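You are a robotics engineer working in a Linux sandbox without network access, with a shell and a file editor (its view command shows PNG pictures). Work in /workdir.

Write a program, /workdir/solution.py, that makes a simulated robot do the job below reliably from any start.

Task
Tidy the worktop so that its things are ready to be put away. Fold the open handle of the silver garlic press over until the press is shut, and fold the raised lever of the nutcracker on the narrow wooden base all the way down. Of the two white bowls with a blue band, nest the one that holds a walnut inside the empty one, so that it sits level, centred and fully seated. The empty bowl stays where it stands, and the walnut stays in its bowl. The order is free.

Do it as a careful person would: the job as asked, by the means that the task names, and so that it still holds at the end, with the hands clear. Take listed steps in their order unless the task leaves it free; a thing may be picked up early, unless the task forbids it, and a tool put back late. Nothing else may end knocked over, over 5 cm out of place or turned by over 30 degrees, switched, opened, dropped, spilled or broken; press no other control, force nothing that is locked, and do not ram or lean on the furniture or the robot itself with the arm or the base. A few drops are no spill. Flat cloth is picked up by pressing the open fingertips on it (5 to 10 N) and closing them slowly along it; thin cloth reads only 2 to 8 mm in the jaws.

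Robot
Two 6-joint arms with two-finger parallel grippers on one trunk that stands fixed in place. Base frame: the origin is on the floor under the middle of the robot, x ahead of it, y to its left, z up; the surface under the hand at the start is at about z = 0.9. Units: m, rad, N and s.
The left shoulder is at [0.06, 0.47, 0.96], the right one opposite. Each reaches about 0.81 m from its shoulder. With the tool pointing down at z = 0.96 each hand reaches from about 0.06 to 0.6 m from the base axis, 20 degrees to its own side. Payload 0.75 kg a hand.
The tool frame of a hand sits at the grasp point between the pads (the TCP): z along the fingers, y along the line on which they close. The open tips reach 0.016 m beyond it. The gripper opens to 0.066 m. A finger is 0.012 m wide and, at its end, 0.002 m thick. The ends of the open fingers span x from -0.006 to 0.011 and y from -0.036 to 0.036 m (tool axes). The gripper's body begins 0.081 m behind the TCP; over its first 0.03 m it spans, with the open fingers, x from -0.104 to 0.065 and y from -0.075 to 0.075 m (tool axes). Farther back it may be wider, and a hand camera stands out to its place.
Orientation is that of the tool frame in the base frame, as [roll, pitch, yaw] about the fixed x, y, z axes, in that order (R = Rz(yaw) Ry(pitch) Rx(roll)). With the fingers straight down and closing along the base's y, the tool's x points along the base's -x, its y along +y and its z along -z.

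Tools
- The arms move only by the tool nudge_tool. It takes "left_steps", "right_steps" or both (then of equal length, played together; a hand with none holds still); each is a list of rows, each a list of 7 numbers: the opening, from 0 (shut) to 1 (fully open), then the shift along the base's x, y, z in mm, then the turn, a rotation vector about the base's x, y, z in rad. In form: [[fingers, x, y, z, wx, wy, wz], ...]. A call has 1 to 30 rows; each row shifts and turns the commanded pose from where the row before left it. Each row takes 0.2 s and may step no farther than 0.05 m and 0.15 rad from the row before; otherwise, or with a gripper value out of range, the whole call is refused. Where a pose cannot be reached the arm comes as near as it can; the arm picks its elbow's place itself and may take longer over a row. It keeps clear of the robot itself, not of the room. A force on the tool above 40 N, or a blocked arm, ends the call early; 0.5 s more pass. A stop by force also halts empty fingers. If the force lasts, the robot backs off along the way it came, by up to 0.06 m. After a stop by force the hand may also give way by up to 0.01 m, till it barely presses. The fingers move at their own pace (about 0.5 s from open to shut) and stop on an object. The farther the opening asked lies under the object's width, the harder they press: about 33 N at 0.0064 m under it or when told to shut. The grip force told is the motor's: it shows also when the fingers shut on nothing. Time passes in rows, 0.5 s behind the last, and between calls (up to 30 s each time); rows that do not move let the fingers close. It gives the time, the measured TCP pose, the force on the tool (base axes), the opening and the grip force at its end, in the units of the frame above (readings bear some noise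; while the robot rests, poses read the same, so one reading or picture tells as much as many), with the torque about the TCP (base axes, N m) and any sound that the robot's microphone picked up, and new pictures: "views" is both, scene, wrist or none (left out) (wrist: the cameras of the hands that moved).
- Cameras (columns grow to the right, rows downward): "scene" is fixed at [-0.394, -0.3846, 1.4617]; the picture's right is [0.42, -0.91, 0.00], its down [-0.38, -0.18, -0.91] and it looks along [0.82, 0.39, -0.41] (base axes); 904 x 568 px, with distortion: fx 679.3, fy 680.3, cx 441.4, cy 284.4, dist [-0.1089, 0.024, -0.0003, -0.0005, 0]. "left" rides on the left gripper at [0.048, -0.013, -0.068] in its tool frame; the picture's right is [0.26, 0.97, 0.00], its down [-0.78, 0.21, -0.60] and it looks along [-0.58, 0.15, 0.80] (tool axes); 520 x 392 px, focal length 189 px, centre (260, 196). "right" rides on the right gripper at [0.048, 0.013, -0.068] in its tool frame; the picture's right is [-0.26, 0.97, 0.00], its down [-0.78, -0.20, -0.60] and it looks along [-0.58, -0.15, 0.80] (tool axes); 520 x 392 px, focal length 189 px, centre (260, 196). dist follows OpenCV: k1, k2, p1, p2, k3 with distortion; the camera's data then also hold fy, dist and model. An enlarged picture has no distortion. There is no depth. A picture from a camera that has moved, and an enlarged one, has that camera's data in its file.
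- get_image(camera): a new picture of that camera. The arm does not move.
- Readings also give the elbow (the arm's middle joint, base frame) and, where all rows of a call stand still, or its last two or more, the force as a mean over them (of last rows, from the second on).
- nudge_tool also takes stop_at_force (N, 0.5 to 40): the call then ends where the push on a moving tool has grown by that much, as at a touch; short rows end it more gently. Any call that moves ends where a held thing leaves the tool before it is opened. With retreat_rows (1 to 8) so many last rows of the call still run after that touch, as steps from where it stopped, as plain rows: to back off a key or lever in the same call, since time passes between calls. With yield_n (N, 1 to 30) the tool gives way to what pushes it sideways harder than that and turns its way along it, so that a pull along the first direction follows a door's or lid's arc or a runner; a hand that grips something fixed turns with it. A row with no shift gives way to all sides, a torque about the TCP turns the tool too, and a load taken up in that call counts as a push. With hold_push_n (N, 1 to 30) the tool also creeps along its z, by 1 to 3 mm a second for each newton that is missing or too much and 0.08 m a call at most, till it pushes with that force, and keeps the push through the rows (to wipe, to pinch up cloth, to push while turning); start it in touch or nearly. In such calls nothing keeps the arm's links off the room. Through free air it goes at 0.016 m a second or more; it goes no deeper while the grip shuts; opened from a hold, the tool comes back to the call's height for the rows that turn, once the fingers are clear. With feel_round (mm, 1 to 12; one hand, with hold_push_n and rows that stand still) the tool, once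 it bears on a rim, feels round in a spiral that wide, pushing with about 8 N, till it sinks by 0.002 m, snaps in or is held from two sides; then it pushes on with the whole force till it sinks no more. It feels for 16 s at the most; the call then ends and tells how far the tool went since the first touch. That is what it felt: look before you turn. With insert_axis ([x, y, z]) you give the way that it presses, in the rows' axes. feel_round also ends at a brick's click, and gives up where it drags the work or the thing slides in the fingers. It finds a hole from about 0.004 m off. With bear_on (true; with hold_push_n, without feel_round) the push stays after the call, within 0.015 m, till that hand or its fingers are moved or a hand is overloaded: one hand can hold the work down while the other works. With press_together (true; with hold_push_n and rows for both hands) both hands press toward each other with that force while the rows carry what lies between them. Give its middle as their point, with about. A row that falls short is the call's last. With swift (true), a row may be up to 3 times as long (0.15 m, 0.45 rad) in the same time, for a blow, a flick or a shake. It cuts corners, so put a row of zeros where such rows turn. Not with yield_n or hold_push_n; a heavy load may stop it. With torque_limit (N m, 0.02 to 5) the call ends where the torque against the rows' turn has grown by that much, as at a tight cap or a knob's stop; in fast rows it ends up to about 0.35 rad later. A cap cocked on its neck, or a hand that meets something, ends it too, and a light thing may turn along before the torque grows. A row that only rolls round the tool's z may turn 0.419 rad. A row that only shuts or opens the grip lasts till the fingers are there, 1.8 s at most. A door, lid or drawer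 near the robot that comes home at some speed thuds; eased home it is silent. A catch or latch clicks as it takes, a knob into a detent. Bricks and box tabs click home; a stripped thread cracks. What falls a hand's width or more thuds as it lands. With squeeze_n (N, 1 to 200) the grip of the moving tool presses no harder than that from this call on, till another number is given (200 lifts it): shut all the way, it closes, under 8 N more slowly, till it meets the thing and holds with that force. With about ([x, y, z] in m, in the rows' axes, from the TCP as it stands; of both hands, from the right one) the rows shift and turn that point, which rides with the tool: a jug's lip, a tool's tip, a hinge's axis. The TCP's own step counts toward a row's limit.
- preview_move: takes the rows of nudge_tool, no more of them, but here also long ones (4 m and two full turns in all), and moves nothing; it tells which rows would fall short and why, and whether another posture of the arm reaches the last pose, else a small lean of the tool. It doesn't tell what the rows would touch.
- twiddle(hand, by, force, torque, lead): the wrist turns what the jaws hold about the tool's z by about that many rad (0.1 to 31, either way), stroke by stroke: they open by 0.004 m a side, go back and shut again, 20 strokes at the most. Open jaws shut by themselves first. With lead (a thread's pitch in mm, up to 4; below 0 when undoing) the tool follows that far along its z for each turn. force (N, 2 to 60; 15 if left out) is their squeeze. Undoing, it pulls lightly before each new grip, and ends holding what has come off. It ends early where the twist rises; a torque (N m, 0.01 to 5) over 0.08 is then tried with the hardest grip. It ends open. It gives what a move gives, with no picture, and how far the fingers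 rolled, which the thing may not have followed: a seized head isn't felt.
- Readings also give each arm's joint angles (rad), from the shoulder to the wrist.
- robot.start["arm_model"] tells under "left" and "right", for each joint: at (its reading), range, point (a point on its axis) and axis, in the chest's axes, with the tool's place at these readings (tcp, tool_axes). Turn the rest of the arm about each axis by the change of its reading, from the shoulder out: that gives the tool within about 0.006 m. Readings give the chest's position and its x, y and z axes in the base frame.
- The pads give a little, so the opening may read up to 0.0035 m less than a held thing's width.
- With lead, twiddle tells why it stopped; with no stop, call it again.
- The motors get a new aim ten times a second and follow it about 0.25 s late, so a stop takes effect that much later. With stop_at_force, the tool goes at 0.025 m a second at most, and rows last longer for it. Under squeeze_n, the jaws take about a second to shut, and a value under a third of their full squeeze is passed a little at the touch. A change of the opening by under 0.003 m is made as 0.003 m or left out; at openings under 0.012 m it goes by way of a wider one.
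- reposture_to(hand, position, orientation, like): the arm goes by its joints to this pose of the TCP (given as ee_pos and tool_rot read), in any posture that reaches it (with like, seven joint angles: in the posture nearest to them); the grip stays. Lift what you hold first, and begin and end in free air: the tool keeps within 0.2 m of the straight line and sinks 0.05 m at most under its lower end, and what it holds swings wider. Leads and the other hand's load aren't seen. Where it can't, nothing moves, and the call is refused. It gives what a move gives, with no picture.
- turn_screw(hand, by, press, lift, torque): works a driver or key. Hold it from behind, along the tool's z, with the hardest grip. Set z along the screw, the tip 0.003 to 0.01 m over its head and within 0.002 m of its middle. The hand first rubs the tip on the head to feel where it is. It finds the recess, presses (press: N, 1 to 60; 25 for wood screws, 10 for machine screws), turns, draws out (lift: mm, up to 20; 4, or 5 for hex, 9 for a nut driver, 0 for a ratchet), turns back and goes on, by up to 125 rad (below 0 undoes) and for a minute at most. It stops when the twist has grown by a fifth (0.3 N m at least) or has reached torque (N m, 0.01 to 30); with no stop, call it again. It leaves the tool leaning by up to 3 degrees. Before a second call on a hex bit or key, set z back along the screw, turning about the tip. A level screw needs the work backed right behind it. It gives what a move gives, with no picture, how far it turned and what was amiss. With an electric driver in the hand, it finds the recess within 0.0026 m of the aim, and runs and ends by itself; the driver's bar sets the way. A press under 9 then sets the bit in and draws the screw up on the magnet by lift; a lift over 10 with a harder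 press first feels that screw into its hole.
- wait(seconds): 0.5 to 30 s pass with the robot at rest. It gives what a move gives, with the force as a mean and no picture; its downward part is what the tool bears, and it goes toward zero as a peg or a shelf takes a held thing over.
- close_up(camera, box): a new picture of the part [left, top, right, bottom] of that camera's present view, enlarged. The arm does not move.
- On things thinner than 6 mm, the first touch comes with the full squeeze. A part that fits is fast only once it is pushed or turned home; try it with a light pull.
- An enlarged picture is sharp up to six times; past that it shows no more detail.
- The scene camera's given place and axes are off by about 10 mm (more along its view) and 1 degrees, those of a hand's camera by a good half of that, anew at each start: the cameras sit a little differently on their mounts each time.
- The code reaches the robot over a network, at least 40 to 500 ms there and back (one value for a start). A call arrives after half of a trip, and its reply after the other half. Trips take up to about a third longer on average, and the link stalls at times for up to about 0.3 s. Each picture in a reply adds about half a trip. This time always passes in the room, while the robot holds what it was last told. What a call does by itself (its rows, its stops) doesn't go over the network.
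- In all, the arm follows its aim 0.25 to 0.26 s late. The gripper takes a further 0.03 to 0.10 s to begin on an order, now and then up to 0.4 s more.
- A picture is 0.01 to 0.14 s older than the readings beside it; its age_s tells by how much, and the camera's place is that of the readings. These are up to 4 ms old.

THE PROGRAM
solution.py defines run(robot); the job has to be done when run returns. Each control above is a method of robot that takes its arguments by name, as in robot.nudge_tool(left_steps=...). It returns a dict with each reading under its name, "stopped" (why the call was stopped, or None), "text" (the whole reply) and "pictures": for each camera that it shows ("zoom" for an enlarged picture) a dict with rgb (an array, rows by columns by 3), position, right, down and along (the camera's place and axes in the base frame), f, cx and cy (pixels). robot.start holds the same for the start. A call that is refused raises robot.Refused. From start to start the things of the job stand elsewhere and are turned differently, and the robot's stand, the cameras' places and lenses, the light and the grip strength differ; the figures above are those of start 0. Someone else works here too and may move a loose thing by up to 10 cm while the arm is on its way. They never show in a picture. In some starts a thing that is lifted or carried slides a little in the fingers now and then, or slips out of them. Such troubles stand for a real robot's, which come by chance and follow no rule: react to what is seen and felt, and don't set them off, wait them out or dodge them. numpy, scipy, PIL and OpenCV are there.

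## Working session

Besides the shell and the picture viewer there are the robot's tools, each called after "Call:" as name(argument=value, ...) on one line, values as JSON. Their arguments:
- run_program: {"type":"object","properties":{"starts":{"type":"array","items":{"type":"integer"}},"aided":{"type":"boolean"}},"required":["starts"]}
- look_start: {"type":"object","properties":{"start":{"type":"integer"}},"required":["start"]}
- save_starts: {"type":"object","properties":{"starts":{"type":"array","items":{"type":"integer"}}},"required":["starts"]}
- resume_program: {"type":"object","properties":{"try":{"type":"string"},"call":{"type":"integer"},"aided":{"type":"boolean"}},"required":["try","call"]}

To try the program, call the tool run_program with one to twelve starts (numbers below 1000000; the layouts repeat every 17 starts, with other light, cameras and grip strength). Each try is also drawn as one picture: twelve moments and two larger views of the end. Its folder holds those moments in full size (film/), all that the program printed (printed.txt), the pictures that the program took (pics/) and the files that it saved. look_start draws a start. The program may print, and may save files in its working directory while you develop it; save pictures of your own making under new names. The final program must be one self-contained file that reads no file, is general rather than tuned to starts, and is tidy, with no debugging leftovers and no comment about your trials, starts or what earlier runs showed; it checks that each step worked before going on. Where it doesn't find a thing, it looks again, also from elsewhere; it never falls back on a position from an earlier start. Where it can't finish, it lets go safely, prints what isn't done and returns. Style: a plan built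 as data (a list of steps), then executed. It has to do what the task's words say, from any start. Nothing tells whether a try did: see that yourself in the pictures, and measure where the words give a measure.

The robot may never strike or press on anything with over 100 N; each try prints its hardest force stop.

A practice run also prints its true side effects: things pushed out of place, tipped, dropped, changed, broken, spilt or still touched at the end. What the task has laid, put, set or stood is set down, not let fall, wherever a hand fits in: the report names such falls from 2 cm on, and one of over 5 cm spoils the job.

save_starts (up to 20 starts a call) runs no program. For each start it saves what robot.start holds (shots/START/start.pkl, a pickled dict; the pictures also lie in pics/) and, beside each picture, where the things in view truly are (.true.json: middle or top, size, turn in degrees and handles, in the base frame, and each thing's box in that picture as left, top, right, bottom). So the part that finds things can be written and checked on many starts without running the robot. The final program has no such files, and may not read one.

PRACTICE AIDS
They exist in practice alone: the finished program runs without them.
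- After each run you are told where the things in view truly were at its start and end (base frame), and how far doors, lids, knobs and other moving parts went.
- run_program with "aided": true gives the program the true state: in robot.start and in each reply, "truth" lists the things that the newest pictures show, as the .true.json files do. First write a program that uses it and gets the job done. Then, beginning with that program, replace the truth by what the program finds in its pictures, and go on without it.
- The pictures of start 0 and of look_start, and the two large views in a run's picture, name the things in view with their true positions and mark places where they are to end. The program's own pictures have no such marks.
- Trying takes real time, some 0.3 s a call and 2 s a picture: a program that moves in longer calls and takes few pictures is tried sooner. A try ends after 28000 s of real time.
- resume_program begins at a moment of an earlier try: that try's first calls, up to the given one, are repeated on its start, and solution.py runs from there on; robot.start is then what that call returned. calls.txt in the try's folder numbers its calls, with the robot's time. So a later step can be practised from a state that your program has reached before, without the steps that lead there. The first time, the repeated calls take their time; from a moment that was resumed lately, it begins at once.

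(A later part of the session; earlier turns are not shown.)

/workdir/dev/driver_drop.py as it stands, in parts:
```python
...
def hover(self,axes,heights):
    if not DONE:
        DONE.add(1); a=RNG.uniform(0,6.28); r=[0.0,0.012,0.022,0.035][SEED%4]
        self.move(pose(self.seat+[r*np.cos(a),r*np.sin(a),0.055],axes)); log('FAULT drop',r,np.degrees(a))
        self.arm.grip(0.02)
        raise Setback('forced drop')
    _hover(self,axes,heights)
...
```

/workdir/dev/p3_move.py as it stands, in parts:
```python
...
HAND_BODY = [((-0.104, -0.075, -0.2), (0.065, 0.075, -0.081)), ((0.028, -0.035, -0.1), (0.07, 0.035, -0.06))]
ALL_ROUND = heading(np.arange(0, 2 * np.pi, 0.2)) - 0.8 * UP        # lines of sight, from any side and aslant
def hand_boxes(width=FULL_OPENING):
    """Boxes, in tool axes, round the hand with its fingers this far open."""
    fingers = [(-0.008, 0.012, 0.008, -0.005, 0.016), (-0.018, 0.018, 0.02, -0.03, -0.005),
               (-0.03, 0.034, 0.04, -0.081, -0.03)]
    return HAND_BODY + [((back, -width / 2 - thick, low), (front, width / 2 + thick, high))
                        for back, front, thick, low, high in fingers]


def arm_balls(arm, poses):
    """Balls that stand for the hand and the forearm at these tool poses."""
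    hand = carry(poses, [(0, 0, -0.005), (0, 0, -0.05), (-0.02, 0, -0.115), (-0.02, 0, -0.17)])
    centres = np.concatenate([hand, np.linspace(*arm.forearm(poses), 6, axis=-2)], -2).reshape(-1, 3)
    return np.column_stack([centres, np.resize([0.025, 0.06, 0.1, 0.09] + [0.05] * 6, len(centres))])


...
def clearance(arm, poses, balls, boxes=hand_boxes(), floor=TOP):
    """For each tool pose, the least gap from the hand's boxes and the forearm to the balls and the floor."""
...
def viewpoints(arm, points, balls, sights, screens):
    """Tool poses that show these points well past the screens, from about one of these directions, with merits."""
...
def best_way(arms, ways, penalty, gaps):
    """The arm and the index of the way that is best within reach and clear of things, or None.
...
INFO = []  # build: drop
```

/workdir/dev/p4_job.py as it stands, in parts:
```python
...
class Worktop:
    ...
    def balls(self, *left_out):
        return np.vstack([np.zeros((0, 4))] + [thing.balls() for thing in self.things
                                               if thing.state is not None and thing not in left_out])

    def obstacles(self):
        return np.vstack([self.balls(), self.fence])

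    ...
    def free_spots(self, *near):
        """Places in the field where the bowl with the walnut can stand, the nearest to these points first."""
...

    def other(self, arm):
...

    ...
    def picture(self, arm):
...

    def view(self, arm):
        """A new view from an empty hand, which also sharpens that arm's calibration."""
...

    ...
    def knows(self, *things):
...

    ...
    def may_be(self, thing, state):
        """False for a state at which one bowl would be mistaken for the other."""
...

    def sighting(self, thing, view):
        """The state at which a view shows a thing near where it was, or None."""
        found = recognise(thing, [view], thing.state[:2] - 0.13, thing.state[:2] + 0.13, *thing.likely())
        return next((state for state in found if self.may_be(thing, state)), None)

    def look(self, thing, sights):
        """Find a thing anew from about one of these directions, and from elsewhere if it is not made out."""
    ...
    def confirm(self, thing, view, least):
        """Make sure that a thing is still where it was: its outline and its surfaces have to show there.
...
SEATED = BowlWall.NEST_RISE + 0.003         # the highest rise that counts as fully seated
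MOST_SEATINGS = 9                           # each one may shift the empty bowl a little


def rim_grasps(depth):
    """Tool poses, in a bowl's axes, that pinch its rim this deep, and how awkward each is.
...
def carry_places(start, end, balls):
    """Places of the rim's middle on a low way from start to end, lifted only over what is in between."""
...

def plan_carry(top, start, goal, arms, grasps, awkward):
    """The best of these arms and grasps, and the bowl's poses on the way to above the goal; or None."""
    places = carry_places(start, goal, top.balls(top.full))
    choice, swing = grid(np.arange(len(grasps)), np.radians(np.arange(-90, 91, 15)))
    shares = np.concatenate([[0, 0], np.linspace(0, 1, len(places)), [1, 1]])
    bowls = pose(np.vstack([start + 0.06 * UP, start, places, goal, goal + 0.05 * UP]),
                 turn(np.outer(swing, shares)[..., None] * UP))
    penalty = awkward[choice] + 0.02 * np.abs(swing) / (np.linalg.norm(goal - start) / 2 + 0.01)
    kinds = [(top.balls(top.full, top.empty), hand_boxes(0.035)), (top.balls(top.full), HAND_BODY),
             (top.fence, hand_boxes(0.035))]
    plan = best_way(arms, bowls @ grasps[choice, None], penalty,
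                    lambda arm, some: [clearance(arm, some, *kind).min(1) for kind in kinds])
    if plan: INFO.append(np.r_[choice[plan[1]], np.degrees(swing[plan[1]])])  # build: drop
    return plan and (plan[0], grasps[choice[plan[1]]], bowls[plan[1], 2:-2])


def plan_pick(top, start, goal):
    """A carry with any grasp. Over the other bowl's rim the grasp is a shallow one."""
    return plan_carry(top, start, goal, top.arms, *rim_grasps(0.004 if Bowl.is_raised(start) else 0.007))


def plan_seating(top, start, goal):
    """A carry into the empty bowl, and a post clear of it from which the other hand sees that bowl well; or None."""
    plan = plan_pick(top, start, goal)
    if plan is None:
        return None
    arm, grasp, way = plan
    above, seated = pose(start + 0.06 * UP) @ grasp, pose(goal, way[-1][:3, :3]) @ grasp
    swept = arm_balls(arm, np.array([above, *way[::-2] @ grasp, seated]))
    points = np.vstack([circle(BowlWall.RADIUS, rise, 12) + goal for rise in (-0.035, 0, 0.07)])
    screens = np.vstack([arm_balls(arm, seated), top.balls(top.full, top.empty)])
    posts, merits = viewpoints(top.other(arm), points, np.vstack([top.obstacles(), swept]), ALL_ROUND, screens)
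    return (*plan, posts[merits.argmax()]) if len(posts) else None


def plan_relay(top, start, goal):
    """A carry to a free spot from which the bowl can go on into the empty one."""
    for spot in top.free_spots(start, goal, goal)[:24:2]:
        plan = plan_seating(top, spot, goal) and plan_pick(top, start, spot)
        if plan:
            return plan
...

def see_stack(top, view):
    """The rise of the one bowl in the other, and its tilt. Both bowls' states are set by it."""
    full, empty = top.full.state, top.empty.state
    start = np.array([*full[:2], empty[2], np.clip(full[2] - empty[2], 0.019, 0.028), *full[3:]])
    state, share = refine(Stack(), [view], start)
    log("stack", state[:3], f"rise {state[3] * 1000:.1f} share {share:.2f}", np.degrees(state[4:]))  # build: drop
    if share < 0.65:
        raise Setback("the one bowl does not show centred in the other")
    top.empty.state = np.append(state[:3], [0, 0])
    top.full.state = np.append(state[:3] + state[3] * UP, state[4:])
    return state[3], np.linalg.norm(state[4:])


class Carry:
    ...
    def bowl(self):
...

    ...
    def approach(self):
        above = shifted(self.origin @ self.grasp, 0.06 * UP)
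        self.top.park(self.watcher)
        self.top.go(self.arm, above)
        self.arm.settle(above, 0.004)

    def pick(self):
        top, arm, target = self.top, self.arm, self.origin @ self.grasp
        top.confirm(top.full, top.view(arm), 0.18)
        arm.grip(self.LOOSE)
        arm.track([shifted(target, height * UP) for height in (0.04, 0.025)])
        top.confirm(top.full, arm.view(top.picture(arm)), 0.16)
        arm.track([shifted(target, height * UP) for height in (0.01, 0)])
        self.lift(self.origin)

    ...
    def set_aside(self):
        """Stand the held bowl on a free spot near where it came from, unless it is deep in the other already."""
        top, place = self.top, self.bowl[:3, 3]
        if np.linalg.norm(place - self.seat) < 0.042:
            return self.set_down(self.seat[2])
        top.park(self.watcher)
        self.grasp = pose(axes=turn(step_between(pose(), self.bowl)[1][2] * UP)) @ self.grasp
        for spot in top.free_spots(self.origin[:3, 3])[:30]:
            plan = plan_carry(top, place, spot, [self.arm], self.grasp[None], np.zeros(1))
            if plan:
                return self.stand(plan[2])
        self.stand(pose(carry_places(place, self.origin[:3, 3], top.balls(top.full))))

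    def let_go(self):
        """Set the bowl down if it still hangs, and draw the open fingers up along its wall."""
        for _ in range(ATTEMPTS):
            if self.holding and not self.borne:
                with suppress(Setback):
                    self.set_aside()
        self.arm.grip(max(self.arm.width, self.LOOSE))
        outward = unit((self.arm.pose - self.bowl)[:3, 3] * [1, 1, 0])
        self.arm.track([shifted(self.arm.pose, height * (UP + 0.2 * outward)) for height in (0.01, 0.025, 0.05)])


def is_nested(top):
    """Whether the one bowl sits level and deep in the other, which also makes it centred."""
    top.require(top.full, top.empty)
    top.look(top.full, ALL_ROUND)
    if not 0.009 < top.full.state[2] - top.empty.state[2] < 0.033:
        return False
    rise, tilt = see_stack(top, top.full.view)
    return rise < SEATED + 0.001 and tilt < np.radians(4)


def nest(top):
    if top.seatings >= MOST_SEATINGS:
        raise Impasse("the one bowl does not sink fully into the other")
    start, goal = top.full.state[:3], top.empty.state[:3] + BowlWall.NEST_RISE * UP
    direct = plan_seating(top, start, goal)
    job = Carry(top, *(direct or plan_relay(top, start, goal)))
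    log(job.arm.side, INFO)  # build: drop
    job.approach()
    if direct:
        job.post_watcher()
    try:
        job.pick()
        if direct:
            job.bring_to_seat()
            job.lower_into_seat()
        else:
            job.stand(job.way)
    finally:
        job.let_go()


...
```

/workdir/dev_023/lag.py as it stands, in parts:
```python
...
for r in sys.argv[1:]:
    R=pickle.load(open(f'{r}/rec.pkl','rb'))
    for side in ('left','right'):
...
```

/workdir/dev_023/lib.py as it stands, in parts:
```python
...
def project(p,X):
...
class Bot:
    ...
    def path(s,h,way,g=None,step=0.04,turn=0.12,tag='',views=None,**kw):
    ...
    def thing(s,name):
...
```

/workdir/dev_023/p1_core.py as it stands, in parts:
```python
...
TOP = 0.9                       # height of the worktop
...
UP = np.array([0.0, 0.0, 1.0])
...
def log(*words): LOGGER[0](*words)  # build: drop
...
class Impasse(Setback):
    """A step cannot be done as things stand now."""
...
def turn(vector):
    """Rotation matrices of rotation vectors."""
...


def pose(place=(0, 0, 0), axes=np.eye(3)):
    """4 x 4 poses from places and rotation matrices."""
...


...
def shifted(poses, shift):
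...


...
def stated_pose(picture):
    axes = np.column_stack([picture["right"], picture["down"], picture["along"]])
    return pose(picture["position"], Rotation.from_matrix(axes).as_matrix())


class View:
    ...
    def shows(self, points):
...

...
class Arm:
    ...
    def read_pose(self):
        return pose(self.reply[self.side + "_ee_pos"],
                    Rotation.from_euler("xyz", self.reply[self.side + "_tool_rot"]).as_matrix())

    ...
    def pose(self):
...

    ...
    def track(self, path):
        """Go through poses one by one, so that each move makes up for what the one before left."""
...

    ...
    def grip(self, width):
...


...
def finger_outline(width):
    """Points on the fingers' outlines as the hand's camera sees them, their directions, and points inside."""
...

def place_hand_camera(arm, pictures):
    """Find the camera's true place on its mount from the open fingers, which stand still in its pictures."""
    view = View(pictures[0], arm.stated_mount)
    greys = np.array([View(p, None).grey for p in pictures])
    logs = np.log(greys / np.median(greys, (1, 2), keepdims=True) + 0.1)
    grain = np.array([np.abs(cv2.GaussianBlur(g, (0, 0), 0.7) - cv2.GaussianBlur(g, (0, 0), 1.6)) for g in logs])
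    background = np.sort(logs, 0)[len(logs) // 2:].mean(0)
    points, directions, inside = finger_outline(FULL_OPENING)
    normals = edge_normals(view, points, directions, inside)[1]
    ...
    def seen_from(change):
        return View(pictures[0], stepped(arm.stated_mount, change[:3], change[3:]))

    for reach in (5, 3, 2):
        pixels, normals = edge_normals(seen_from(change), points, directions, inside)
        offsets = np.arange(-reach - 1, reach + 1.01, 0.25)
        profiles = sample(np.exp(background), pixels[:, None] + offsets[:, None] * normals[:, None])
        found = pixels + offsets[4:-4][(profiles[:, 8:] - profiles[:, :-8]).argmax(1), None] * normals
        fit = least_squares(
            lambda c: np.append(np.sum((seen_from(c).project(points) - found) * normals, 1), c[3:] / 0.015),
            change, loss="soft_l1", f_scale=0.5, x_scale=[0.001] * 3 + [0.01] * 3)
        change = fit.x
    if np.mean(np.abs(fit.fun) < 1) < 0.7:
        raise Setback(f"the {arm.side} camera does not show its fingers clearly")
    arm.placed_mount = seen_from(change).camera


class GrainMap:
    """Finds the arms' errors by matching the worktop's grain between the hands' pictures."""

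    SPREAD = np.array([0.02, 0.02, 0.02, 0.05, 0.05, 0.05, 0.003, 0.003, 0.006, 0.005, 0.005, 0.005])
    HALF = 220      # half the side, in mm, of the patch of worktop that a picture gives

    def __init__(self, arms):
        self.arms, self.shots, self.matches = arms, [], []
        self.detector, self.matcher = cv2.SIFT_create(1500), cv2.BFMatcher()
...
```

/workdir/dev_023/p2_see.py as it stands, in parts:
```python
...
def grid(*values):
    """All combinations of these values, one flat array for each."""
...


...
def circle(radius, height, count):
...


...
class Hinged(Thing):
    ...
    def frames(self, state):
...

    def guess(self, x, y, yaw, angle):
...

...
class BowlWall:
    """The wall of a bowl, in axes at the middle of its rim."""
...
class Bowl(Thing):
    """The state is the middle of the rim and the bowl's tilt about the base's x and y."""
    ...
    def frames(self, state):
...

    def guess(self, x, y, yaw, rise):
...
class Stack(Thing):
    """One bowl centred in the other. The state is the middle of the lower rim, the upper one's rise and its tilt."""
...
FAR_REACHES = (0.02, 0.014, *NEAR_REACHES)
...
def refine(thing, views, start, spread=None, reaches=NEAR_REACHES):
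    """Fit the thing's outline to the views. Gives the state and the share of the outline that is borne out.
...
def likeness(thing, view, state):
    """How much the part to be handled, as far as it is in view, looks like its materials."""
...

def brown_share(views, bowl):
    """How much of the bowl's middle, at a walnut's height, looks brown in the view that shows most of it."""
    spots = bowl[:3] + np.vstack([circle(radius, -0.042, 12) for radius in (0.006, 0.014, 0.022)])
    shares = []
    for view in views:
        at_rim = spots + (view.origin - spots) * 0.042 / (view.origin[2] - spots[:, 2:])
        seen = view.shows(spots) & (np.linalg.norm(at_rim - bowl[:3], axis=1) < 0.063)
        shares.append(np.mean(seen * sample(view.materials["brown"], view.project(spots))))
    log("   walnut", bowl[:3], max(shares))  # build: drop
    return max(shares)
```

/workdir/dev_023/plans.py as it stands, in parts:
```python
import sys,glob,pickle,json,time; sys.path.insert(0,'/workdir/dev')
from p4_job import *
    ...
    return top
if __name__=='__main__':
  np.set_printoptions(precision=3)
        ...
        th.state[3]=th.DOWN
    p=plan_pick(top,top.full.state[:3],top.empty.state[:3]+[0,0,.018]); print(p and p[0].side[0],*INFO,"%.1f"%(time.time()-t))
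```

View /workdir/m.png

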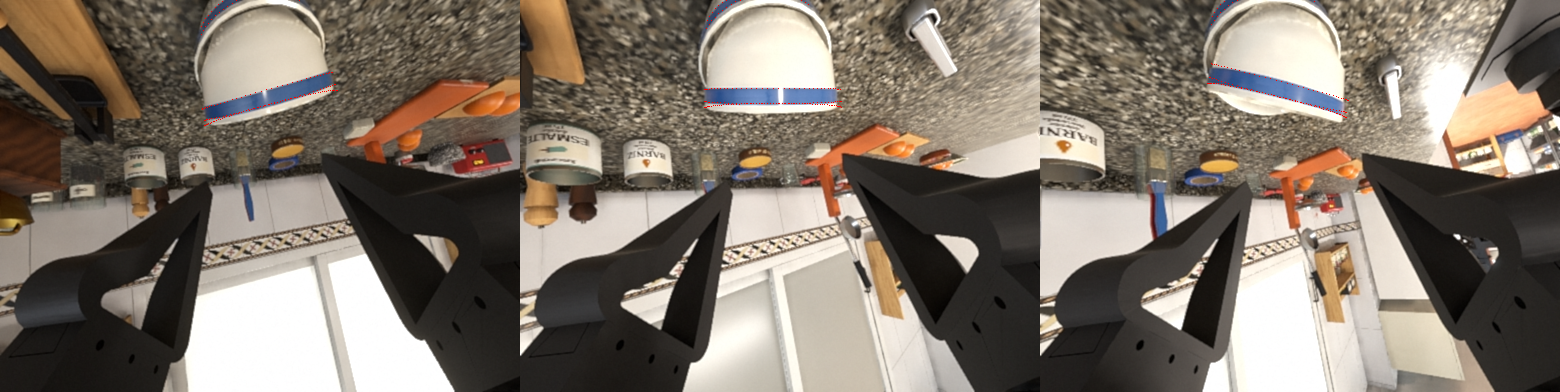

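```bash
cd /workdir; python3 - <<'EOF'
p='dev/p2_see.py'; s=open(p).read()
s=s.replace('''def brown_share(views, bowl):''','''def find_lodged(bowl, view, lower):
    """The state at which a view shows a bowl lying aslant in another, in a list that is empty if it doesn't."""
    starts = [np.array([*lower[:3], 0.036, *tilt[:2]]) for size in (0.35, 0.6, 0.85) for tilt in circle(size, 0, 12)]
    fits = [refine(Stack(), [view], start, [0.005, 0.005, 0.002, 0.01, 0.15, 0.15], FAR_REACHES) for start in starts]
    stack, share = max(fits, key=lambda fit: fit[1] * (fit[0][3] > 0.025))
    state, own_share = refine(bowl, [view], np.append(stack[:3] + stack[3] * UP, stack[4:]))
    log(f"   lodged {share:.2f} {own_share:.2f} {likeness(bowl, view, state):.2f}", stack, state)  # build: drop
    return [state] if share > 0.6 and own_share > 0.7 and state[2] - lower[2] > 0.02 else []


def brown_share(views, bowl):''')
open(p,'w').write(s)

p='dev/p4_job.py'; s=open(p).read()
s=s.replace('''        return next((state for state in found if self.may_be(thing, state)), None)

    def look(''','''        found = [state for state in found if self.may_be(thing, state)]
        if not found and thing is self.full and self.knows(self.empty):
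            found = find_lodged(thing, view, self.empty.state)
        return next(iter(found), None)

    def look(''')
old=s[s.index('def plan_carry('):s.index('def see_stack(top, view):')]
new='''def plan_carry(top, start, goal, arms, grasps, awkward):
    """The best of these arms and grasps, and the bowl's poses from its start pose to above the goal; or None."""
    places = carry_places(start[:3, 3], goal, top.balls(top.full))
    choice, swing = grid(np.arange(len(grasps)), np.radians(np.arange(-90, 91, 15)))
    shares = np.concatenate([[0, 0], np.linspace(0, 1, len(places)), [1, 1]])
    bowls = pose(np.vstack([places[:2], places, goal, goal + 0.05 * UP]), turn(np.outer(swing, shares)[..., None] * UP))
    bowls[:, :2] = start @ pose(ABOVE), start
    penalty = awkward[choice] + 0.02 * np.abs(swing) / (np.linalg.norm(goal - start[:3, 3]) / 2 + 0.01)
    kinds = [(top.balls(top.full, top.empty), hand_boxes(0.035)), (top.balls(top.full), HAND_BODY),
             (top.fence, hand_boxes(0.035))]
    plan = best_way(arms, bowls @ grasps[choice, None], penalty,
                    lambda arm, some: [clearance(arm, some, *kind).min(1) for kind in kinds])
    if plan: INFO.append(np.r_[choice[plan[1]], np.degrees(swing[plan[1]])])  # build: drop
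    return plan and (plan[0], grasps[choice[plan[1]]], bowls[plan[1], 2:-2])


def plan_pick(top, start, goal):
    """A carry with any grasp but on the low side of a tilted bowl. Over the other bowl's rim it is a shallow one."""
    close_over_rim = 0.009 < start[2, 3] - TOP - BowlWall.HEIGHT < 0.03
    grasps, awkward = rim_grasps(0.004 if close_over_rim else 0.007)
    high = (start @ grasps)[:, 2, 3] > start[2, 3] - 0.008
    return plan_carry(top, start, goal, top.arms, grasps[high], awkward[high])


def plan_seating(top, start, goal):
    """A carry into the empty bowl, and a post clear of it from which the other hand sees that bowl well; or None."""
    plan = plan_pick(top, start, goal)
    if plan is None:
        return None
    arm, grasp, way = plan
    seated = pose(goal, way[-1][:3, :3]) @ grasp
    swept = arm_balls(arm, np.array([start @ pose(ABOVE) @ grasp, *way[::-2] @ grasp, seated]))
    points = np.vstack([circle(BowlWall.RADIUS, rise, 12) + goal for rise in (-0.035, 0, 0.07)])
    screens = np.vstack([arm_balls(arm, seated), top.balls(top.full, top.empty)])
    posts, merits = viewpoints(top.other(arm), points, np.vstack([top.obstacles(), swept]), ALL_ROUND, screens)
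    return (*plan, posts[merits.argmax()]) if len(posts) else None


def plan_relay(top, start, goal):
    """A carry to a free spot from which the bowl can go on into the empty one."""
    for spot in top.free_spots(start[:3, 3], goal, goal)[:24:2]:
        plan = plan_seating(top, pose(spot), goal) and plan_pick(top, start, spot)
        if plan:
            return plan
    raise Impasse("neither arm can bring the bowl with the walnut to the empty one")


'''
s=s.replace(old,new)
s=s.replace('''MOST_SEATINGS = 9                           # each one may shift the empty bowl a little
''','''MOST_SEATINGS = 9                           # each one may shift the empty bowl a little
ABOVE = 0.06 * UP                           # where the hand waits over its grasp, in the bowl's axes
''')
s=s.replace("        above = shifted(self.origin @ self.grasp, 0.06 * UP)\n","        above = self.origin @ pose(ABOVE) @ self.grasp\n")
s=s.replace('''        top, arm, target = self.top, self.arm, self.origin @ self.grasp
        top.confirm(top.full, top.view(arm), 0.18)
        arm.grip(self.LOOSE)
        arm.track([shifted(target, height * UP) for height in (0.04, 0.025)])
        top.confirm(top.full, arm.view(top.picture(arm)), 0.16)
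        arm.track([shifted(target, height * UP) for height in (0.01, 0)])
''','''        top, arm = self.top, self.arm
        descent = self.origin @ pose(np.outer([0.04, 0.025, 0.01, 0], UP)) @ self.grasp
        top.confirm(top.full, top.view(arm), 0.18)
        arm.grip(self.LOOSE)
        arm.track(descent[:2])
        top.confirm(top.full, arm.view(top.picture(arm)), 0.16)
        arm.track(descent[2:])
''')
s=s.replace("plan = plan_carry(top, place, spot, [self.arm], self.grasp[None], np.zeros(1))","plan = plan_carry(top, pose(place), spot, [self.arm], self.grasp[None], np.zeros(1))")
s=s.replace('''                    self.set_aside()
        self.arm.grip(''','''                    self.set_aside()
        if not self.borne:
            self.top.full.state = self.top.full.guess(*self.bowl[:2, 3], 0, BowlWall.NEST_RISE)
        self.arm.grip(''')
s=s.replace('''    if not 0.009 < top.full.state[2] - top.empty.state[2] < 0.033:
''','''    if not 0.009 < top.full.state[2] - top.empty.state[2] < 0.033 or np.linalg.norm(top.full.state[3:]) > 0.35:
''')
s=s.replace("    start, goal = top.full.state[:3], top.empty.state[:3] + BowlWall.NEST_RISE * UP\n","    start, goal = top.full.frames(top.full.state)[0], top.empty.state[:3] + BowlWall.NEST_RISE * UP\n")
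open(p,'w').write(s)
EOF
sed -i 's/p=plan_pick(top,top.full.state\[:3\],/p=plan_pick(top,pose(top.full.state[:3]),/' dev/plans.py
cat > dev/d16.py <<'EOF'
import sys,pickle,glob; sys.path.insert(0,'/workdir/dev')
from plans import *
np.set_printoptions(precision=3,suppress=True,linewidth=190)
b=Bowl('b',[0])
for d in sys.argv[1:]:
    D=pickle.load(open(d+'/dump.pkl','rb'))
    W=[e for e in D if e[0]=='watch']
    empty=W[0][4]; print(d)
    for e in [e for e in D if e[0]=='look' and 'bowl' in e[1]]+W[:1]:
        if e[2].shows(empty[None,:3])[0]: print(e[0],len(find_lodged(b,e[2],empty)))
EOF
python3 dev/d16.py runs/025_start175 runs/025_start174 runs/023_start164 runs/023_start161 runs/024_start166 runs/021_start149
cat > dev/d17.py <<'EOF'
import sys,pickle,glob,json; sys.path.insert(0,'/workdir/dev')
import p1_core; from p4_job import *
from PIL import Image
src=open('/workdir/dev/p1_core.py').read(); src=src[src.index('def place_hand_camera'):src.index('class GrainMap')]
src=src[:src.index('    if np.mean(np.abs(fit.fun)')]+'    return np.mean(np.abs(fit.fun)<1),change,seen_from(change),found\n'
exec(src,p1_core.__dict__)
def load(f):
    p=json.load(open(f[:-4]+'.json')); p['rgb']=np.array(Image.open(f).convert('RGB')); return p
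def case(d,side,first=0):
    fs=sorted(glob.glob(f'{d}/pics/*_{side}.png'))[1+first:7+first]; P=[load(f) for f in fs]
    R=pickle.load(open(d+'/rec.pkl','rb')); c=np.array(P[1]['position'])
    r=min((x[2] for x in R[:24] if side+'_steps' in x[1]),key=lambda r:abs(np.linalg.norm(np.array(r[side+'_ee_pos'])-c)-.084)+np.linalg.norm(Rotation.from_euler('xyz',r[side+'_tool_rot']).as_matrix().T@(c-r[side+'_ee_pos'])-[.048,.013*(1 if side=='right' else -1),-.068]))
    class A: stated_mount=np.linalg.inv(pose(r[side+'_ee_pos'],Rotation.from_euler('xyz',r[side+'_tool_rot']).as_matrix()))@stated_pose(P[1])
    return P,p1_core.place_hand_camera(A,P)
if __name__=='__main__':
    out=[]
    for d in sorted(glob.glob('/workdir/runs/02*')):
        out.append(d[-3:]+' '+'/'.join('%.2f'%case(d,s)[1][0] for s in('left','right')))
    print(*out,sep='  ')
EOF
python3 dev/d17.py
```

```text
runs/025_start175
   lodged 0.51 0.56 0.24 [ 0.503 -0.001  0.971  0.027  0.393 -0.377] [ 0.486 -0.01   1.001  0.385 -0.249]
look 0
   lodged 0.74 0.70 0.60 [ 0.505 -0.002  0.973  0.042 -0.263  0.574] [ 0.502 -0.004  1.018 -0.264  0.576]
look 0
   lodged 0.79 0.78 0.60 [ 0.505 -0.003  0.973  0.039 -0.286  0.622] [ 0.507 -0.008  1.012 -0.286  0.622]
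look 1
   lodged 0.71 0.71 0.51 [ 0.505 -0.003  0.972  0.031 -0.381  0.689] [ 0.507 -0.012  1.006 -0.387  0.681]
look 1
   lodged 0.23 0.21 0.18 [ 0.505 -0.     0.969  0.038  0.052  0.478] [ 0.504 -0.002  1.008  0.059  0.48 ]
watch 0
runs/025_start174
   lodged 0.40 0.41 0.11 [ 0.643 -0.102  0.971  0.047 -0.069  0.266] [ 0.634 -0.111  1.019 -0.089  0.254]
look 0
   lodged 0.84 0.84 0.42 [ 0.639 -0.102  0.976  0.028 -0.097 -0.253] [ 0.638 -0.102  1.004 -0.103 -0.252]
look 1
   lodged 0.98 0.99 0.49 [ 0.641 -0.101  0.971  0.032 -0.09  -0.252] [ 0.641 -0.101  1.003 -0.089 -0.253]
look 1
   lodged 0.38 0.39 0.29 [ 0.641 -0.106  0.974  0.029  0.25  -0.282] [ 0.64  -0.106  1.003  0.254 -0.269]
look 0
   lodged 0.24 0.22 0.18 [ 0.642 -0.102  0.97   0.031 -0.119  0.377] [ 0.642 -0.104  1.    -0.092  0.382]
watch 0
runs/023_start164
   lodged 0.73 0.71 0.33 [ 0.619 -0.096  0.971  0.025  0.462 -0.172] [ 0.616 -0.097  0.996  0.426 -0.177]
look 1
   lodged 0.32 0.30 0.27 [ 0.619 -0.097  0.971  0.028  0.668 -0.251] [ 0.607 -0.107  1.002  0.636 -0.275]
look 0
   lodged 0.42 0.34 0.35 [ 0.617 -0.095  0.972  0.032  0.329 -0.177] [ 0.617 -0.096  1.004  0.324 -0.171]
look 0
   lodged 0.28 0.26 0.26 [ 0.621 -0.096  0.972  0.035  0.424 -0.14 ] [ 0.615 -0.089  1.009  0.404 -0.149]
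watch 0
runs/023_start161
   lodged 0.54 0.51 0.16 [ 0.51  -0.021  0.971  0.027  0.362 -0.405] [ 0.499 -0.021  0.998  0.309 -0.314]
look 0
   lodged 0.38 0.44 0.29 [ 0.511 -0.022  0.973  0.03   0.34  -0.226] [ 0.506 -0.024  1.007  0.261 -0.193]
look 0
   lodged 0.26 0.26 0.17 [ 0.512 -0.024  0.969  0.034  0.03   0.416] [ 0.51  -0.02   1.004  0.02   0.409]
watch 0
runs/024_start166
   lodged 0.52 0.51 0.21 [ 0.497  0.016  0.974  0.031  0.611 -0.104] [ 0.49   0.002  1.007  0.571 -0.099]
look 0
   lodged 0.28 0.50 0.06 [0.495 0.031 0.976 0.027 0.689 0.061] [0.495 0.027 1.003 0.682 0.069]
look 0
   lodged 0.31 0.27 0.14 [ 0.48   0.025  0.971  0.038 -0.163 -0.363] [ 0.481  0.025  1.009 -0.163 -0.354]
look 0
   lodged 0.16 0.22 0.27 [ 0.489  0.02   0.974  0.042 -0.699  0.472] [ 0.489  0.029  1.018 -0.654  0.49 ]
watch 0
runs/021_start149
   lodged 0.40 0.43 0.16 [ 0.525  0.012  0.971  0.032  0.684 -0.092] [ 0.511  0.002  1.006  0.624 -0.13 ]
look 0
   lodged 0.37 0.31 0.22 [ 0.527  0.016  0.971  0.028 -0.363 -0.094] [ 0.529  0.017  0.999 -0.359 -0.086]
look 0
   lodged 0.37 0.35 0.10 [ 0.527  0.016  0.972  0.04  -0.324  0.434] [ 0.527  0.017  1.012 -0.326  0.437]
look 0
   lodged 0.22 0.32 0.17 [ 0.528  0.015  0.972  0.043 -0.525  0.089] [ 0.534  0.018  1.013 -0.536  0.116]
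look 0
   lodged 0.29 0.36 0.21 [ 0.524  0.015  0.974  0.027 -0.752 -0.644] [ 0.524  0.02   1.004 -0.756 -0.599]
watch 0
136 1.00/1.00  138 1.00/1.00  140 1.00/1.00  144 1.00/1.00  145 1.00/1.00  147 1.00/1.00  148 1.00/0.98  150 0.99/0.98  137 0.99/1.00  138 1.00/0.99  140 1.00/0.98  148 1.00/0.98  149 1.00/1.00  151 0.99/0.99  152 0.99/1.00  153 0.99/0.99  154 1.00/0.99  155 0.99/1.00  157 0.99/0.99  158 1.00/0.99  146 1.00/0.99  154 1.00/1.00  160 1.00/0.98  161 0.99/1.00  162 0.98/1.00  164 0.75/0.97  165 1.00/1.00  166 1.00/0.99  167 1.00/1.00  168 1.00/0.99  172 1.00/1.00  173 1.00/0.99  174 0.99/0.99  175 1.00/1.00
```

```bash
cd /workdir; python3 - <<'EOF'
p='dev/p2_see.py'; s=open(p).read()
s=s.replace('''    return [state] if share > 0.6 and own_share > 0.7 and state[2] - lower[2] > 0.02 else []
''','''    borne_out = min(share, own_share) > 0.65 and likeness(bowl, view, state) > 0.38
    return [state] if borne_out and state[2] - lower[2] > 0.02 else []
''')
open(p,'w').write(s)
p='dev/p4_job.py'; s=open(p).read()
s=s.replace('''        if not found and thing is self.full and self.knows(self.empty):
            found = find_lodged(thing, view, self.empty.state)
''','''        if not found and thing is self.full and self.knows(self.empty):
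            if np.linalg.norm((thing.state - self.empty.state)[:2]) < 0.13:
                found = find_lodged(thing, view, self.empty.state)
''')
open(p,'w').write(s)
EOF
grep -n "find_lodged" -A1 dev/p4_job.py
```

```text
154:                found = find_lodged(thing, view, self.empty.state)
155-        return next(iter(found), None)
```

Call:
save_starts(starts=[172,164])

```text
shots/172: start.pkl, pics/000_scene.true.json, pics/000_right.true.json, pics/000_left.true.json
shots/164: start.pkl, pics/000_scene.true.json, pics/000_right.true.json, pics/000_left.true.json
```

```bash
cd /workdir; cat > dev/d18.py <<'EOF'
import sys; sys.path.insert(0,'/workdir/dev')
from d17 import *
np.set_printoptions(precision=4,suppress=True,linewidth=170)
ims=[]
for k,d,side in [(172,'runs/025_start172','right'),(164,'runs/023_start164','left')]:
    class R: start=pickle.load(open(f'/workdir/shots/{k}/start.pkl','rb'))
    arm=Arm(R,side); fs=sorted(glob.glob(f'{d}/pics/*_{side}.png'))[1:7]; P=[load(f) for f in fs]
    share,change,view,found=p1_core.place_hand_camera(arm,P)
    print(k,side,'exact',share,change,'| approx',case(d,side)[1][:2])
    im=cv2.resize(np.sort(np.array([p['rgb'] for p in P]),0)[3:].mean(0).astype(np.uint8),None,fx=1.5,fy=1.5)
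    for q in view.project(finger_outline(FULL_OPENING)[0]): cv2.circle(im,tuple(int(1.5*v) for v in q),1,(255,0,0),-1)
    ims.append(im)
Image.fromarray(np.hstack(ims)).save('/workdir/m.png')
EOF
python3 dev/d18.py
```

```text
172 right exact 0.4369747899159664 [-0. -0. -0.  0. -0.  0.] | approx (np.float64(1.0), array([-0.0003, -0.0007, -0.0014, -0.0018,  0.0017, -0.0015]))
164 left exact 1.0 [-0.0003 -0.0008 -0.0001  0.0039 -0.0093 -0.0065] | approx (np.float64(0.7478991596638656), array([-0.,  0., -0., -0., -0., -0.]))
```

View /workdir/m.png

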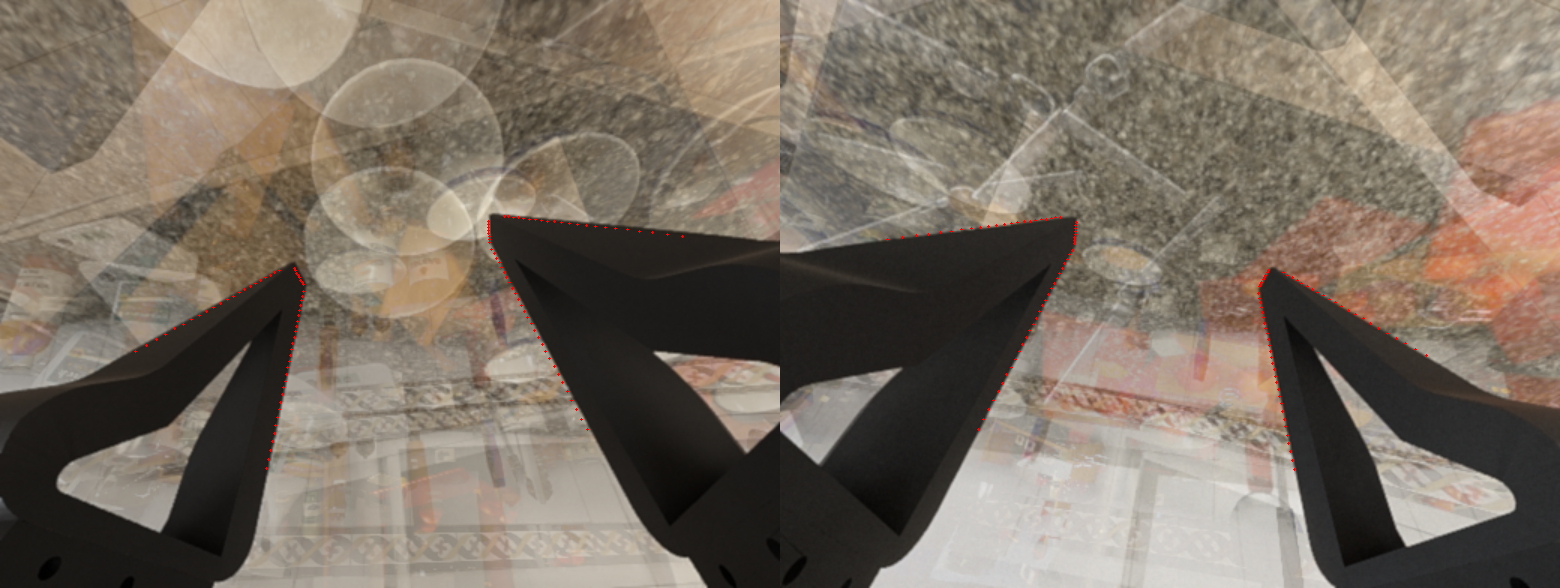

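```bash
cd /workdir; python3 - <<'EOF'
p='dev/p1_core.py'; s=open(p).read()
old=s[s.index('        fit = least_squares(\n            lambda c: np.append(np.sum((seen_from(c)'):s.index('    if np.mean(np.abs(fit.fun) < 1) < 0.7:')]
new='''
        def misfit(step):
            gaps = np.sum((seen_from(change + step).project(points) - found) * normals, 1)
            return np.append(gaps, (change + step)[3:] / 0.015)

        fit = least_squares(misfit, np.zeros(6), loss="soft_l1", f_scale=0.5, x_scale=[0.001] * 3 + [0.01] * 3)
        change = change + fit.x
'''
s=s.replace(old,new); open(p,'w').write(s)
EOF
python3 dev/d18.py; python3 dev/d17.py
sed -i 's/r=\[0.0,0.012,0.022,0.035\]\[SEED%4\]/r=[0.03,0.035,0.04,0.035][SEED%4]/' dev/driver_drop.py; cp dev/driver_drop.py solution.py
```

```text
172 right exact 1.0 [-0.0004 -0.0008 -0.0013 -0.0023  0.0026 -0.0038] | approx (np.float64(1.0), array([-0.0003, -0.0007, -0.0014, -0.0018,  0.0017, -0.0015]))
164 left exact 1.0 [-0.0003 -0.0008 -0.0001  0.0039 -0.0093 -0.0065] | approx (np.float64(1.0), array([-0.0002, -0.0001,  0.0004,  0.0031, -0.0093, -0.0067]))
136 1.00/1.00  138 1.00/1.00  140 1.00/1.00  144 1.00/1.00  145 1.00/1.00  147 1.00/1.00  148 1.00/0.98  150 0.99/0.98  137 0.99/1.00  138 1.00/0.99  140 1.00/0.98  148 1.00/0.98  149 1.00/1.00  151 0.99/0.99  152 0.99/1.00  153 0.99/0.99  154 1.00/0.99  155 0.99/1.00  157 0.99/0.99  158 1.00/0.99  146 1.00/0.99  154 1.00/1.00  160 1.00/0.98  161 0.99/1.00  162 0.98/1.00  164 1.00/0.97  165 1.00/1.00  166 1.00/0.99  167 1.00/1.00  168 1.00/0.99  172 1.00/1.00  173 1.00/0.99  174 0.99/0.99  175 1.00/1.00
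```

Call:
run_program(starts=[175,176,177,178], aided=true)

```text
start 175: the program ran to its end; ended at 623 s after 269 calls; force stops 0; side effects: mixing bowl tipped; picture: runs/027_start175/film.png
truly, at the start (base frame, m): garlic press handle middle [0.39, 0.077, 0.966], turned to 150.0 degrees (shut 0.0, open 150.0); nutcracker lever middle [0.608, -0.227, 1.105], turned to -79.9 degrees (shut -80.0, open 7.0); bowl middle [0.327, -0.162, 0.935], turned -90.0 degrees; bowl top [0.5, -0.008, 0.904], turned -162.0 degrees; coffee mill crank middle [0.61, -0.402, 1.103], turned to 0.0 degrees (shut 0.0, open 360.0); garlic press middle [0.39, 0.222, 0.914], turned -90.0 degrees; sponge middle [0.43, -0.73, 0.916]; walnut middle [0.326, -0.173, 0.918], turned -91.0 degrees; kitchen scale tare button middle [0.564, -0.645, 0.919], slid to -0.0 (shut 0.0, open 0.002); lever nutcracker middle [0.53, -0.227, 0.936], turned -90.0 degrees; coffee mill middle [0.68, -0.39, 0.99], turned -80.0 degrees; orange half middle [0.615, 0.665, 0.931], turned -50.0 degrees; coffee mill drawer middle [0.67, -0.392, 0.929], slid to 0.0 (shut 0.0, open 0.075); kitchen scale middle [0.65, -0.59, 0.909], turned -90.0 degrees
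truly, at the end (base frame, m): garlic press handle middle [0.391, 0.209, 0.931], turned to -0.0 degrees (shut 0.0, open 150.0); nutcracker lever middle [0.489, -0.227, 0.945], turned to 7.0 degrees (shut -80.0, open 7.0); bowl middle [0.491, -0.016, 0.978], turned -95.0 degrees; coffee mill crank middle [0.61, -0.402, 1.103], turned to 0.0 degrees (shut 0.0, open 360.0); sponge middle [0.43, -0.73, 0.916]; kitchen scale tare button middle [0.564, -0.645, 0.919], slid to -0.0 (shut 0.0, open 0.002); garlic press middle [0.391, 0.223, 0.914], turned -91.0 degrees; orange half middle [0.615, 0.665, 0.931], turned -50.0 degrees; kitchen scale middle [0.65, -0.59, 0.909], turned -90.0 degrees; lever nutcracker middle [0.53, -0.227, 0.936], turned -90.0 degrees; coffee mill middle [0.68, -0.39, 0.99], turned -80.0 degrees; coffee mill drawer middle [0.67, -0.392, 0.929], slid to 0.0 (shut 0.0, open 0.075)
truly, parts that move: garlic press handle turns from 0 (shut) to 150 (open) degrees: 150 at the start, -0 to 150 on the way, -0 at the end; nutcracker lever turns from -80 (shut) to 7 (open) degrees: -79.9 at the start, -79.9 to 7 on the way, 7 at the end; coffee mill crank turns from 0 (shut) to 360 (open) degrees: 0 at the start, 0 to 0 on the way, 0 at the end; kitchen scale tare button slides from 0 (shut) to 2 (open) mm: -0 at the start, -0 to -0 on the way, -0 at the end; coffee mill drawer slides from 0 (shut) to 75 (open) mm: 0 at the start, 0 to 0 on the way, 0 at the end; top linen drawer slides from 0 (shut) to 400 (open) mm: 0 at the start, 0 to 0 on the way, 0 at the end; pepper mill top turns from 0 (shut) to 360 (open) degrees: -0 at the start, -0 to -0 on the way, -0 at the end; middle linen drawer slides from 0 (shut) to 400 (open) mm: 0 at the start, 0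 to 0 on the way, 0 at the end
Setback in nesting the bowls: forced drop
Setback in nesting the bowls: the one bowl does not show centred in the other
Setback in nesting the bowls: the bowl with the walnut no longer shows where it was
Setback in nesting the bowls: the bowl with the walnut no longer shows where it was
Setback in nesting the bowls: the bowl with the walnut is not where it was
Setback in seeing the walnut in its bowl: the bowl with the walnut is not to be seen
Setback in seeing the walnut in its bowl: the bowl with the walnut is not to be seen
Setback in seeing the walnut in its bowl: the bowl with the walnut is not to be seen
Setback in seeing the walnut in its bowl: the worktop has been searched from all sides
Setback in nesting the bowls: the worktop has been searched from all sides
Setback in seeing the walnut in its bowl: the worktop has been searched from all sides
Not done: nesting the bowls
Not done: seeing the walnut in its bowl

start 176: the program ran to its end; ended at 365 s after 158 calls; force stops 0; side effects: mixing bowl tipped; picture: runs/027_start176/film.png
truly, at the start (base frame, m): garlic press handle middle [0.44, 0.155, 0.966], turned to 150.0 degrees (shut 0.0, open 150.0); nutcracker lever middle [0.658, -0.149, 1.105], turned to -79.9 degrees (shut -80.0, open 7.0); bowl middle [0.377, -0.084, 0.935], turned -90.0 degrees; garlic press middle [0.44, 0.3, 0.914], turned -90.0 degrees; sponge middle [0.48, -0.68, 0.916]; coffee mill crank middle [0.66, -0.352, 1.103], turned to 0.0 degrees (shut 0.0, open 360.0); kitchen scale tare button middle [0.614, -0.595, 0.919], slid to -0.0 (shut 0.0, open 0.002)
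truly, at the end (base frame, m): garlic press handle middle [0.439, 0.286, 0.931], turned to -0.0 degrees (shut 0.0, open 150.0); nutcracker lever middle [0.539, -0.149, 0.945], turned to 7.0 degrees (shut -80.0, open 7.0); bowl middle [0.612, 0.13, 0.979], turned -93.0 degrees; bowl top [0.598, 0.138, 0.904], turned 167.0 degrees; garlic press middle [0.439, 0.3, 0.914], turned -88.0 degrees; sponge middle [0.48, -0.68, 0.916]; coffee mill crank middle [0.66, -0.352, 1.103], turned to 0.0 degrees (shut 0.0, open 360.0); kitchen scale tare button middle [0.614, -0.595, 0.919], slid to -0.0 (shut 0.0, open 0.002)
truly, parts that move: garlic press handle turns from 0 (shut) to 150 (open) degrees: 150 at the start, -0 to 150 on the way, -0 at the end; nutcracker lever turns from -80 (shut) to 7 (open) degrees: -79.9 at the start, -79.9 to 7 on the way, 7 at the end; coffee mill crank turns from 0 (shut) to 360 (open) degrees: 0 at the start, 0 to 0 on the way, 0 at the end; kitchen scale tare button slides from 0 (shut) to 2 (open) mm: -0 at the start, -0 to -0 on the way, -0 at the end; top linen drawer slides from 0 (shut) to 400 (open) mm: 0 at the start, 0 to 0 on the way, 0 at the end; coffee mill drawer slides from 0 (shut) to 75 (open) mm: 0 at the start, 0 to 0 on the way, 0 at the end; pepper mill top turns from 0 (shut) to 360 (open) degrees: -0 at the start, -0 to -0 on the way, -0 at the end
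Setback in nesting the bowls: forced drop
Setback in nesting the bowls: neither arm can bring the bowl with the walnut to the empty one
Setback in nesting the bowls: neither arm can bring the bowl with the walnut to the empty one
Not done: nesting the bowls

start 177: the program ran to its end; ended at 414 s after 179 calls; force stops 0; side effects: mixing bowl tipped; picture: runs/027_start177/film.png
truly, at the start (base frame, m): garlic press handle middle [0.44, 0.077, 0.966], turned to 150.0 degrees (shut 0.0, open 150.0); nutcracker lever middle [0.658, -0.227, 1.105], turned to -79.9 degrees (shut -80.0, open 7.0); bowl middle [0.377, -0.162, 0.935], turned -90.0 degrees; coffee mill crank middle [0.66, -0.402, 1.103], turned to 0.0 degrees (shut 0.0, open 360.0); garlic press middle [0.44, 0.222, 0.914], turned -90.0 degrees; walnut middle [0.376, -0.173, 0.918], turned -91.0 degrees; sponge middle [0.48, -0.73, 0.916]; kitchen scale tare button middle [0.614, -0.645, 0.919], slid to -0.0 (shut 0.0, open 0.002); lever nutcracker middle [0.58, -0.227, 0.936], turned -90.0 degrees
truly, at the end (base frame, m): garlic press handle middle [0.44, 0.208, 0.931], turned to -0.0 degrees (shut 0.0, open 150.0); nutcracker lever middle [0.539, -0.227, 0.945], turned to 7.0 degrees (shut -80.0, open 7.0); bowl middle [0.632, 0.149, 0.977], turned -81.0 degrees; coffee mill crank middle [0.66, -0.402, 1.103], turned to 0.0 degrees (shut 0.0, open 360.0); garlic press middle [0.44, 0.222, 0.914], turned -89.0 degrees; kitchen scale tare button middle [0.614, -0.645, 0.919], slid to -0.0 (shut 0.0, open 0.002); lever nutcracker middle [0.58, -0.227, 0.936], turned -90.0 degrees
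truly, parts that move: garlic press handle turns from 0 (shut) to 150 (open) degrees: 150 at the start, -0 to 150 on the way, -0 at the end; nutcracker lever turns from -80 (shut) to 7 (open) degrees: -79.9 at the start, -79.9 to 7 on the way, 7 at the end; coffee mill crank turns from 0 (shut) to 360 (open) degrees: 0 at the start, 0 to 0 on the way, 0 at the end; kitchen scale tare button slides from 0 (shut) to 2 (open) mm: -0 at the start, -0 to -0 on the way, -0 at the end; top linen drawer slides from 0 (shut) to 400 (open) mm: 0 at the start, 0 to 0 on the way, 0 at the end; coffee mill drawer slides from 0 (shut) to 75 (open) mm: 0 at the start, 0 to 0 on the way, 0 at the end; pepper mill top turns from 0 (shut) to 360 (open) degrees: -0 at the start, -0 to -0 on the way, -0 at the end; salt mill top turns from 0 (shut) to 360 (open) degrees: -0 at the start, -0 to -0 on the way, -0 at the end
Setback in nesting the bowls: forced drop
Setback in nesting the bowls: the one bowl does not show centred in the other
Setback in nesting the bowls: neither arm can bring the bowl with the walnut to the empty one
Setback in nesting the bowls: neither arm can bring the bowl with the walnut to the empty one
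Not done: nesting the bowls
Not done: seeing the walnut in its bowl

start 178: the program ran to its end; ended at 662 s after 268 calls; force stops 0; side effects: none; picture: runs/027_start178/film.png
truly, at the start (base frame, m): garlic press handle middle [0.39, 0.084, 0.966], turned to 150.0 degrees (shut 0.0, open 150.0); nutcracker lever middle [0.608, -0.22, 1.105], turned to -79.9 degrees (shut -80.0, open 7.0); bowl middle [0.327, -0.155, 0.935], turned -90.0 degrees; coffee mill crank middle [0.61, -0.402, 1.103], turned to 0.0 degrees (shut 0.0, open 360.0); garlic press middle [0.39, 0.229, 0.914], turned -90.0 degrees; sponge middle [0.43, -0.73, 0.916]; walnut middle [0.326, -0.166, 0.918], turned -91.0 degrees; kitchen scale tare button middle [0.564, -0.645, 0.919], slid to -0.0 (shut 0.0, open 0.002); lever nutcracker middle [0.53, -0.22, 0.936], turned -90.0 degrees; coffee mill middle [0.68, -0.39, 0.99], turned -80.0 degrees; orange half middle [0.615, 0.672, 0.931], turned -50.0 degrees; coffee mill drawer middle [0.67, -0.392, 0.929], slid to 0.0 (shut 0.0, open 0.075); kitchen scale middle [0.65, -0.59, 0.909], turned -90.0 degrees
truly, at the end (base frame, m): garlic press handle middle [0.39, 0.215, 0.931], turned to -0.0 degrees (shut 0.0, open 150.0); nutcracker lever middle [0.489, -0.22, 0.945], turned to 7.0 degrees (shut -80.0, open 7.0); bowl middle [0.509, -0.025, 0.953], turned -84.0 degrees; coffee mill crank middle [0.61, -0.402, 1.103], turned to 0.0 degrees (shut 0.0, open 360.0); sponge middle [0.43, -0.73, 0.916]; garlic press middle [0.39, 0.229, 0.914], turned -89.0 degrees; kitchen scale tare button middle [0.564, -0.645, 0.919], slid to -0.0 (shut 0.0, open 0.002); lever nutcracker middle [0.53, -0.22, 0.936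], turned -90.0 degrees; orange half middle [0.615, 0.672, 0.931], turned -50.0 degrees; coffee mill middle [0.68, -0.39, 0.99], turned -80.0 degrees; kitchen scale middle [0.65, -0.59, 0.909], turned -90.0 degrees; coffee mill drawer middle [0.67, -0.392, 0.929], slid to 0.0 (shut 0.0, open 0.075)
truly, parts that move: garlic press handle turns from 0 (shut) to 150 (open) degrees: 150 at the start, -0 to 150 on the way, -0 at the end; nutcracker lever turns from -80 (shut) to 7 (open) degrees: -79.9 at the start, -79.9 to 7 on the way, 7 at the end; coffee mill crank turns from 0 (shut) to 360 (open) degrees: 0 at the start, 0 to 0 on the way, 0 at the end; kitchen scale tare button slides from 0 (shut) to 2 (open) mm: -0 at the start, -0 to -0 on the way, -0 at the end; coffee mill drawer slides from 0 (shut) to 75 (open) mm: 0 at the start, 0 to 0 on the way, 0 at the end; top linen drawer slides from 0 (shut) to 400 (open) mm: 0 at the start, 0 to 0 on the way, 0 at the end; pepper mill top turns from 0 (shut) to 360 (open) degrees: -0 at the start, -0 to -0 on the way, -0 at the end
Setback in nesting the bowls: forced drop
Setback in nesting the bowls: the bowl with the walnut no longer shows where it was
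```

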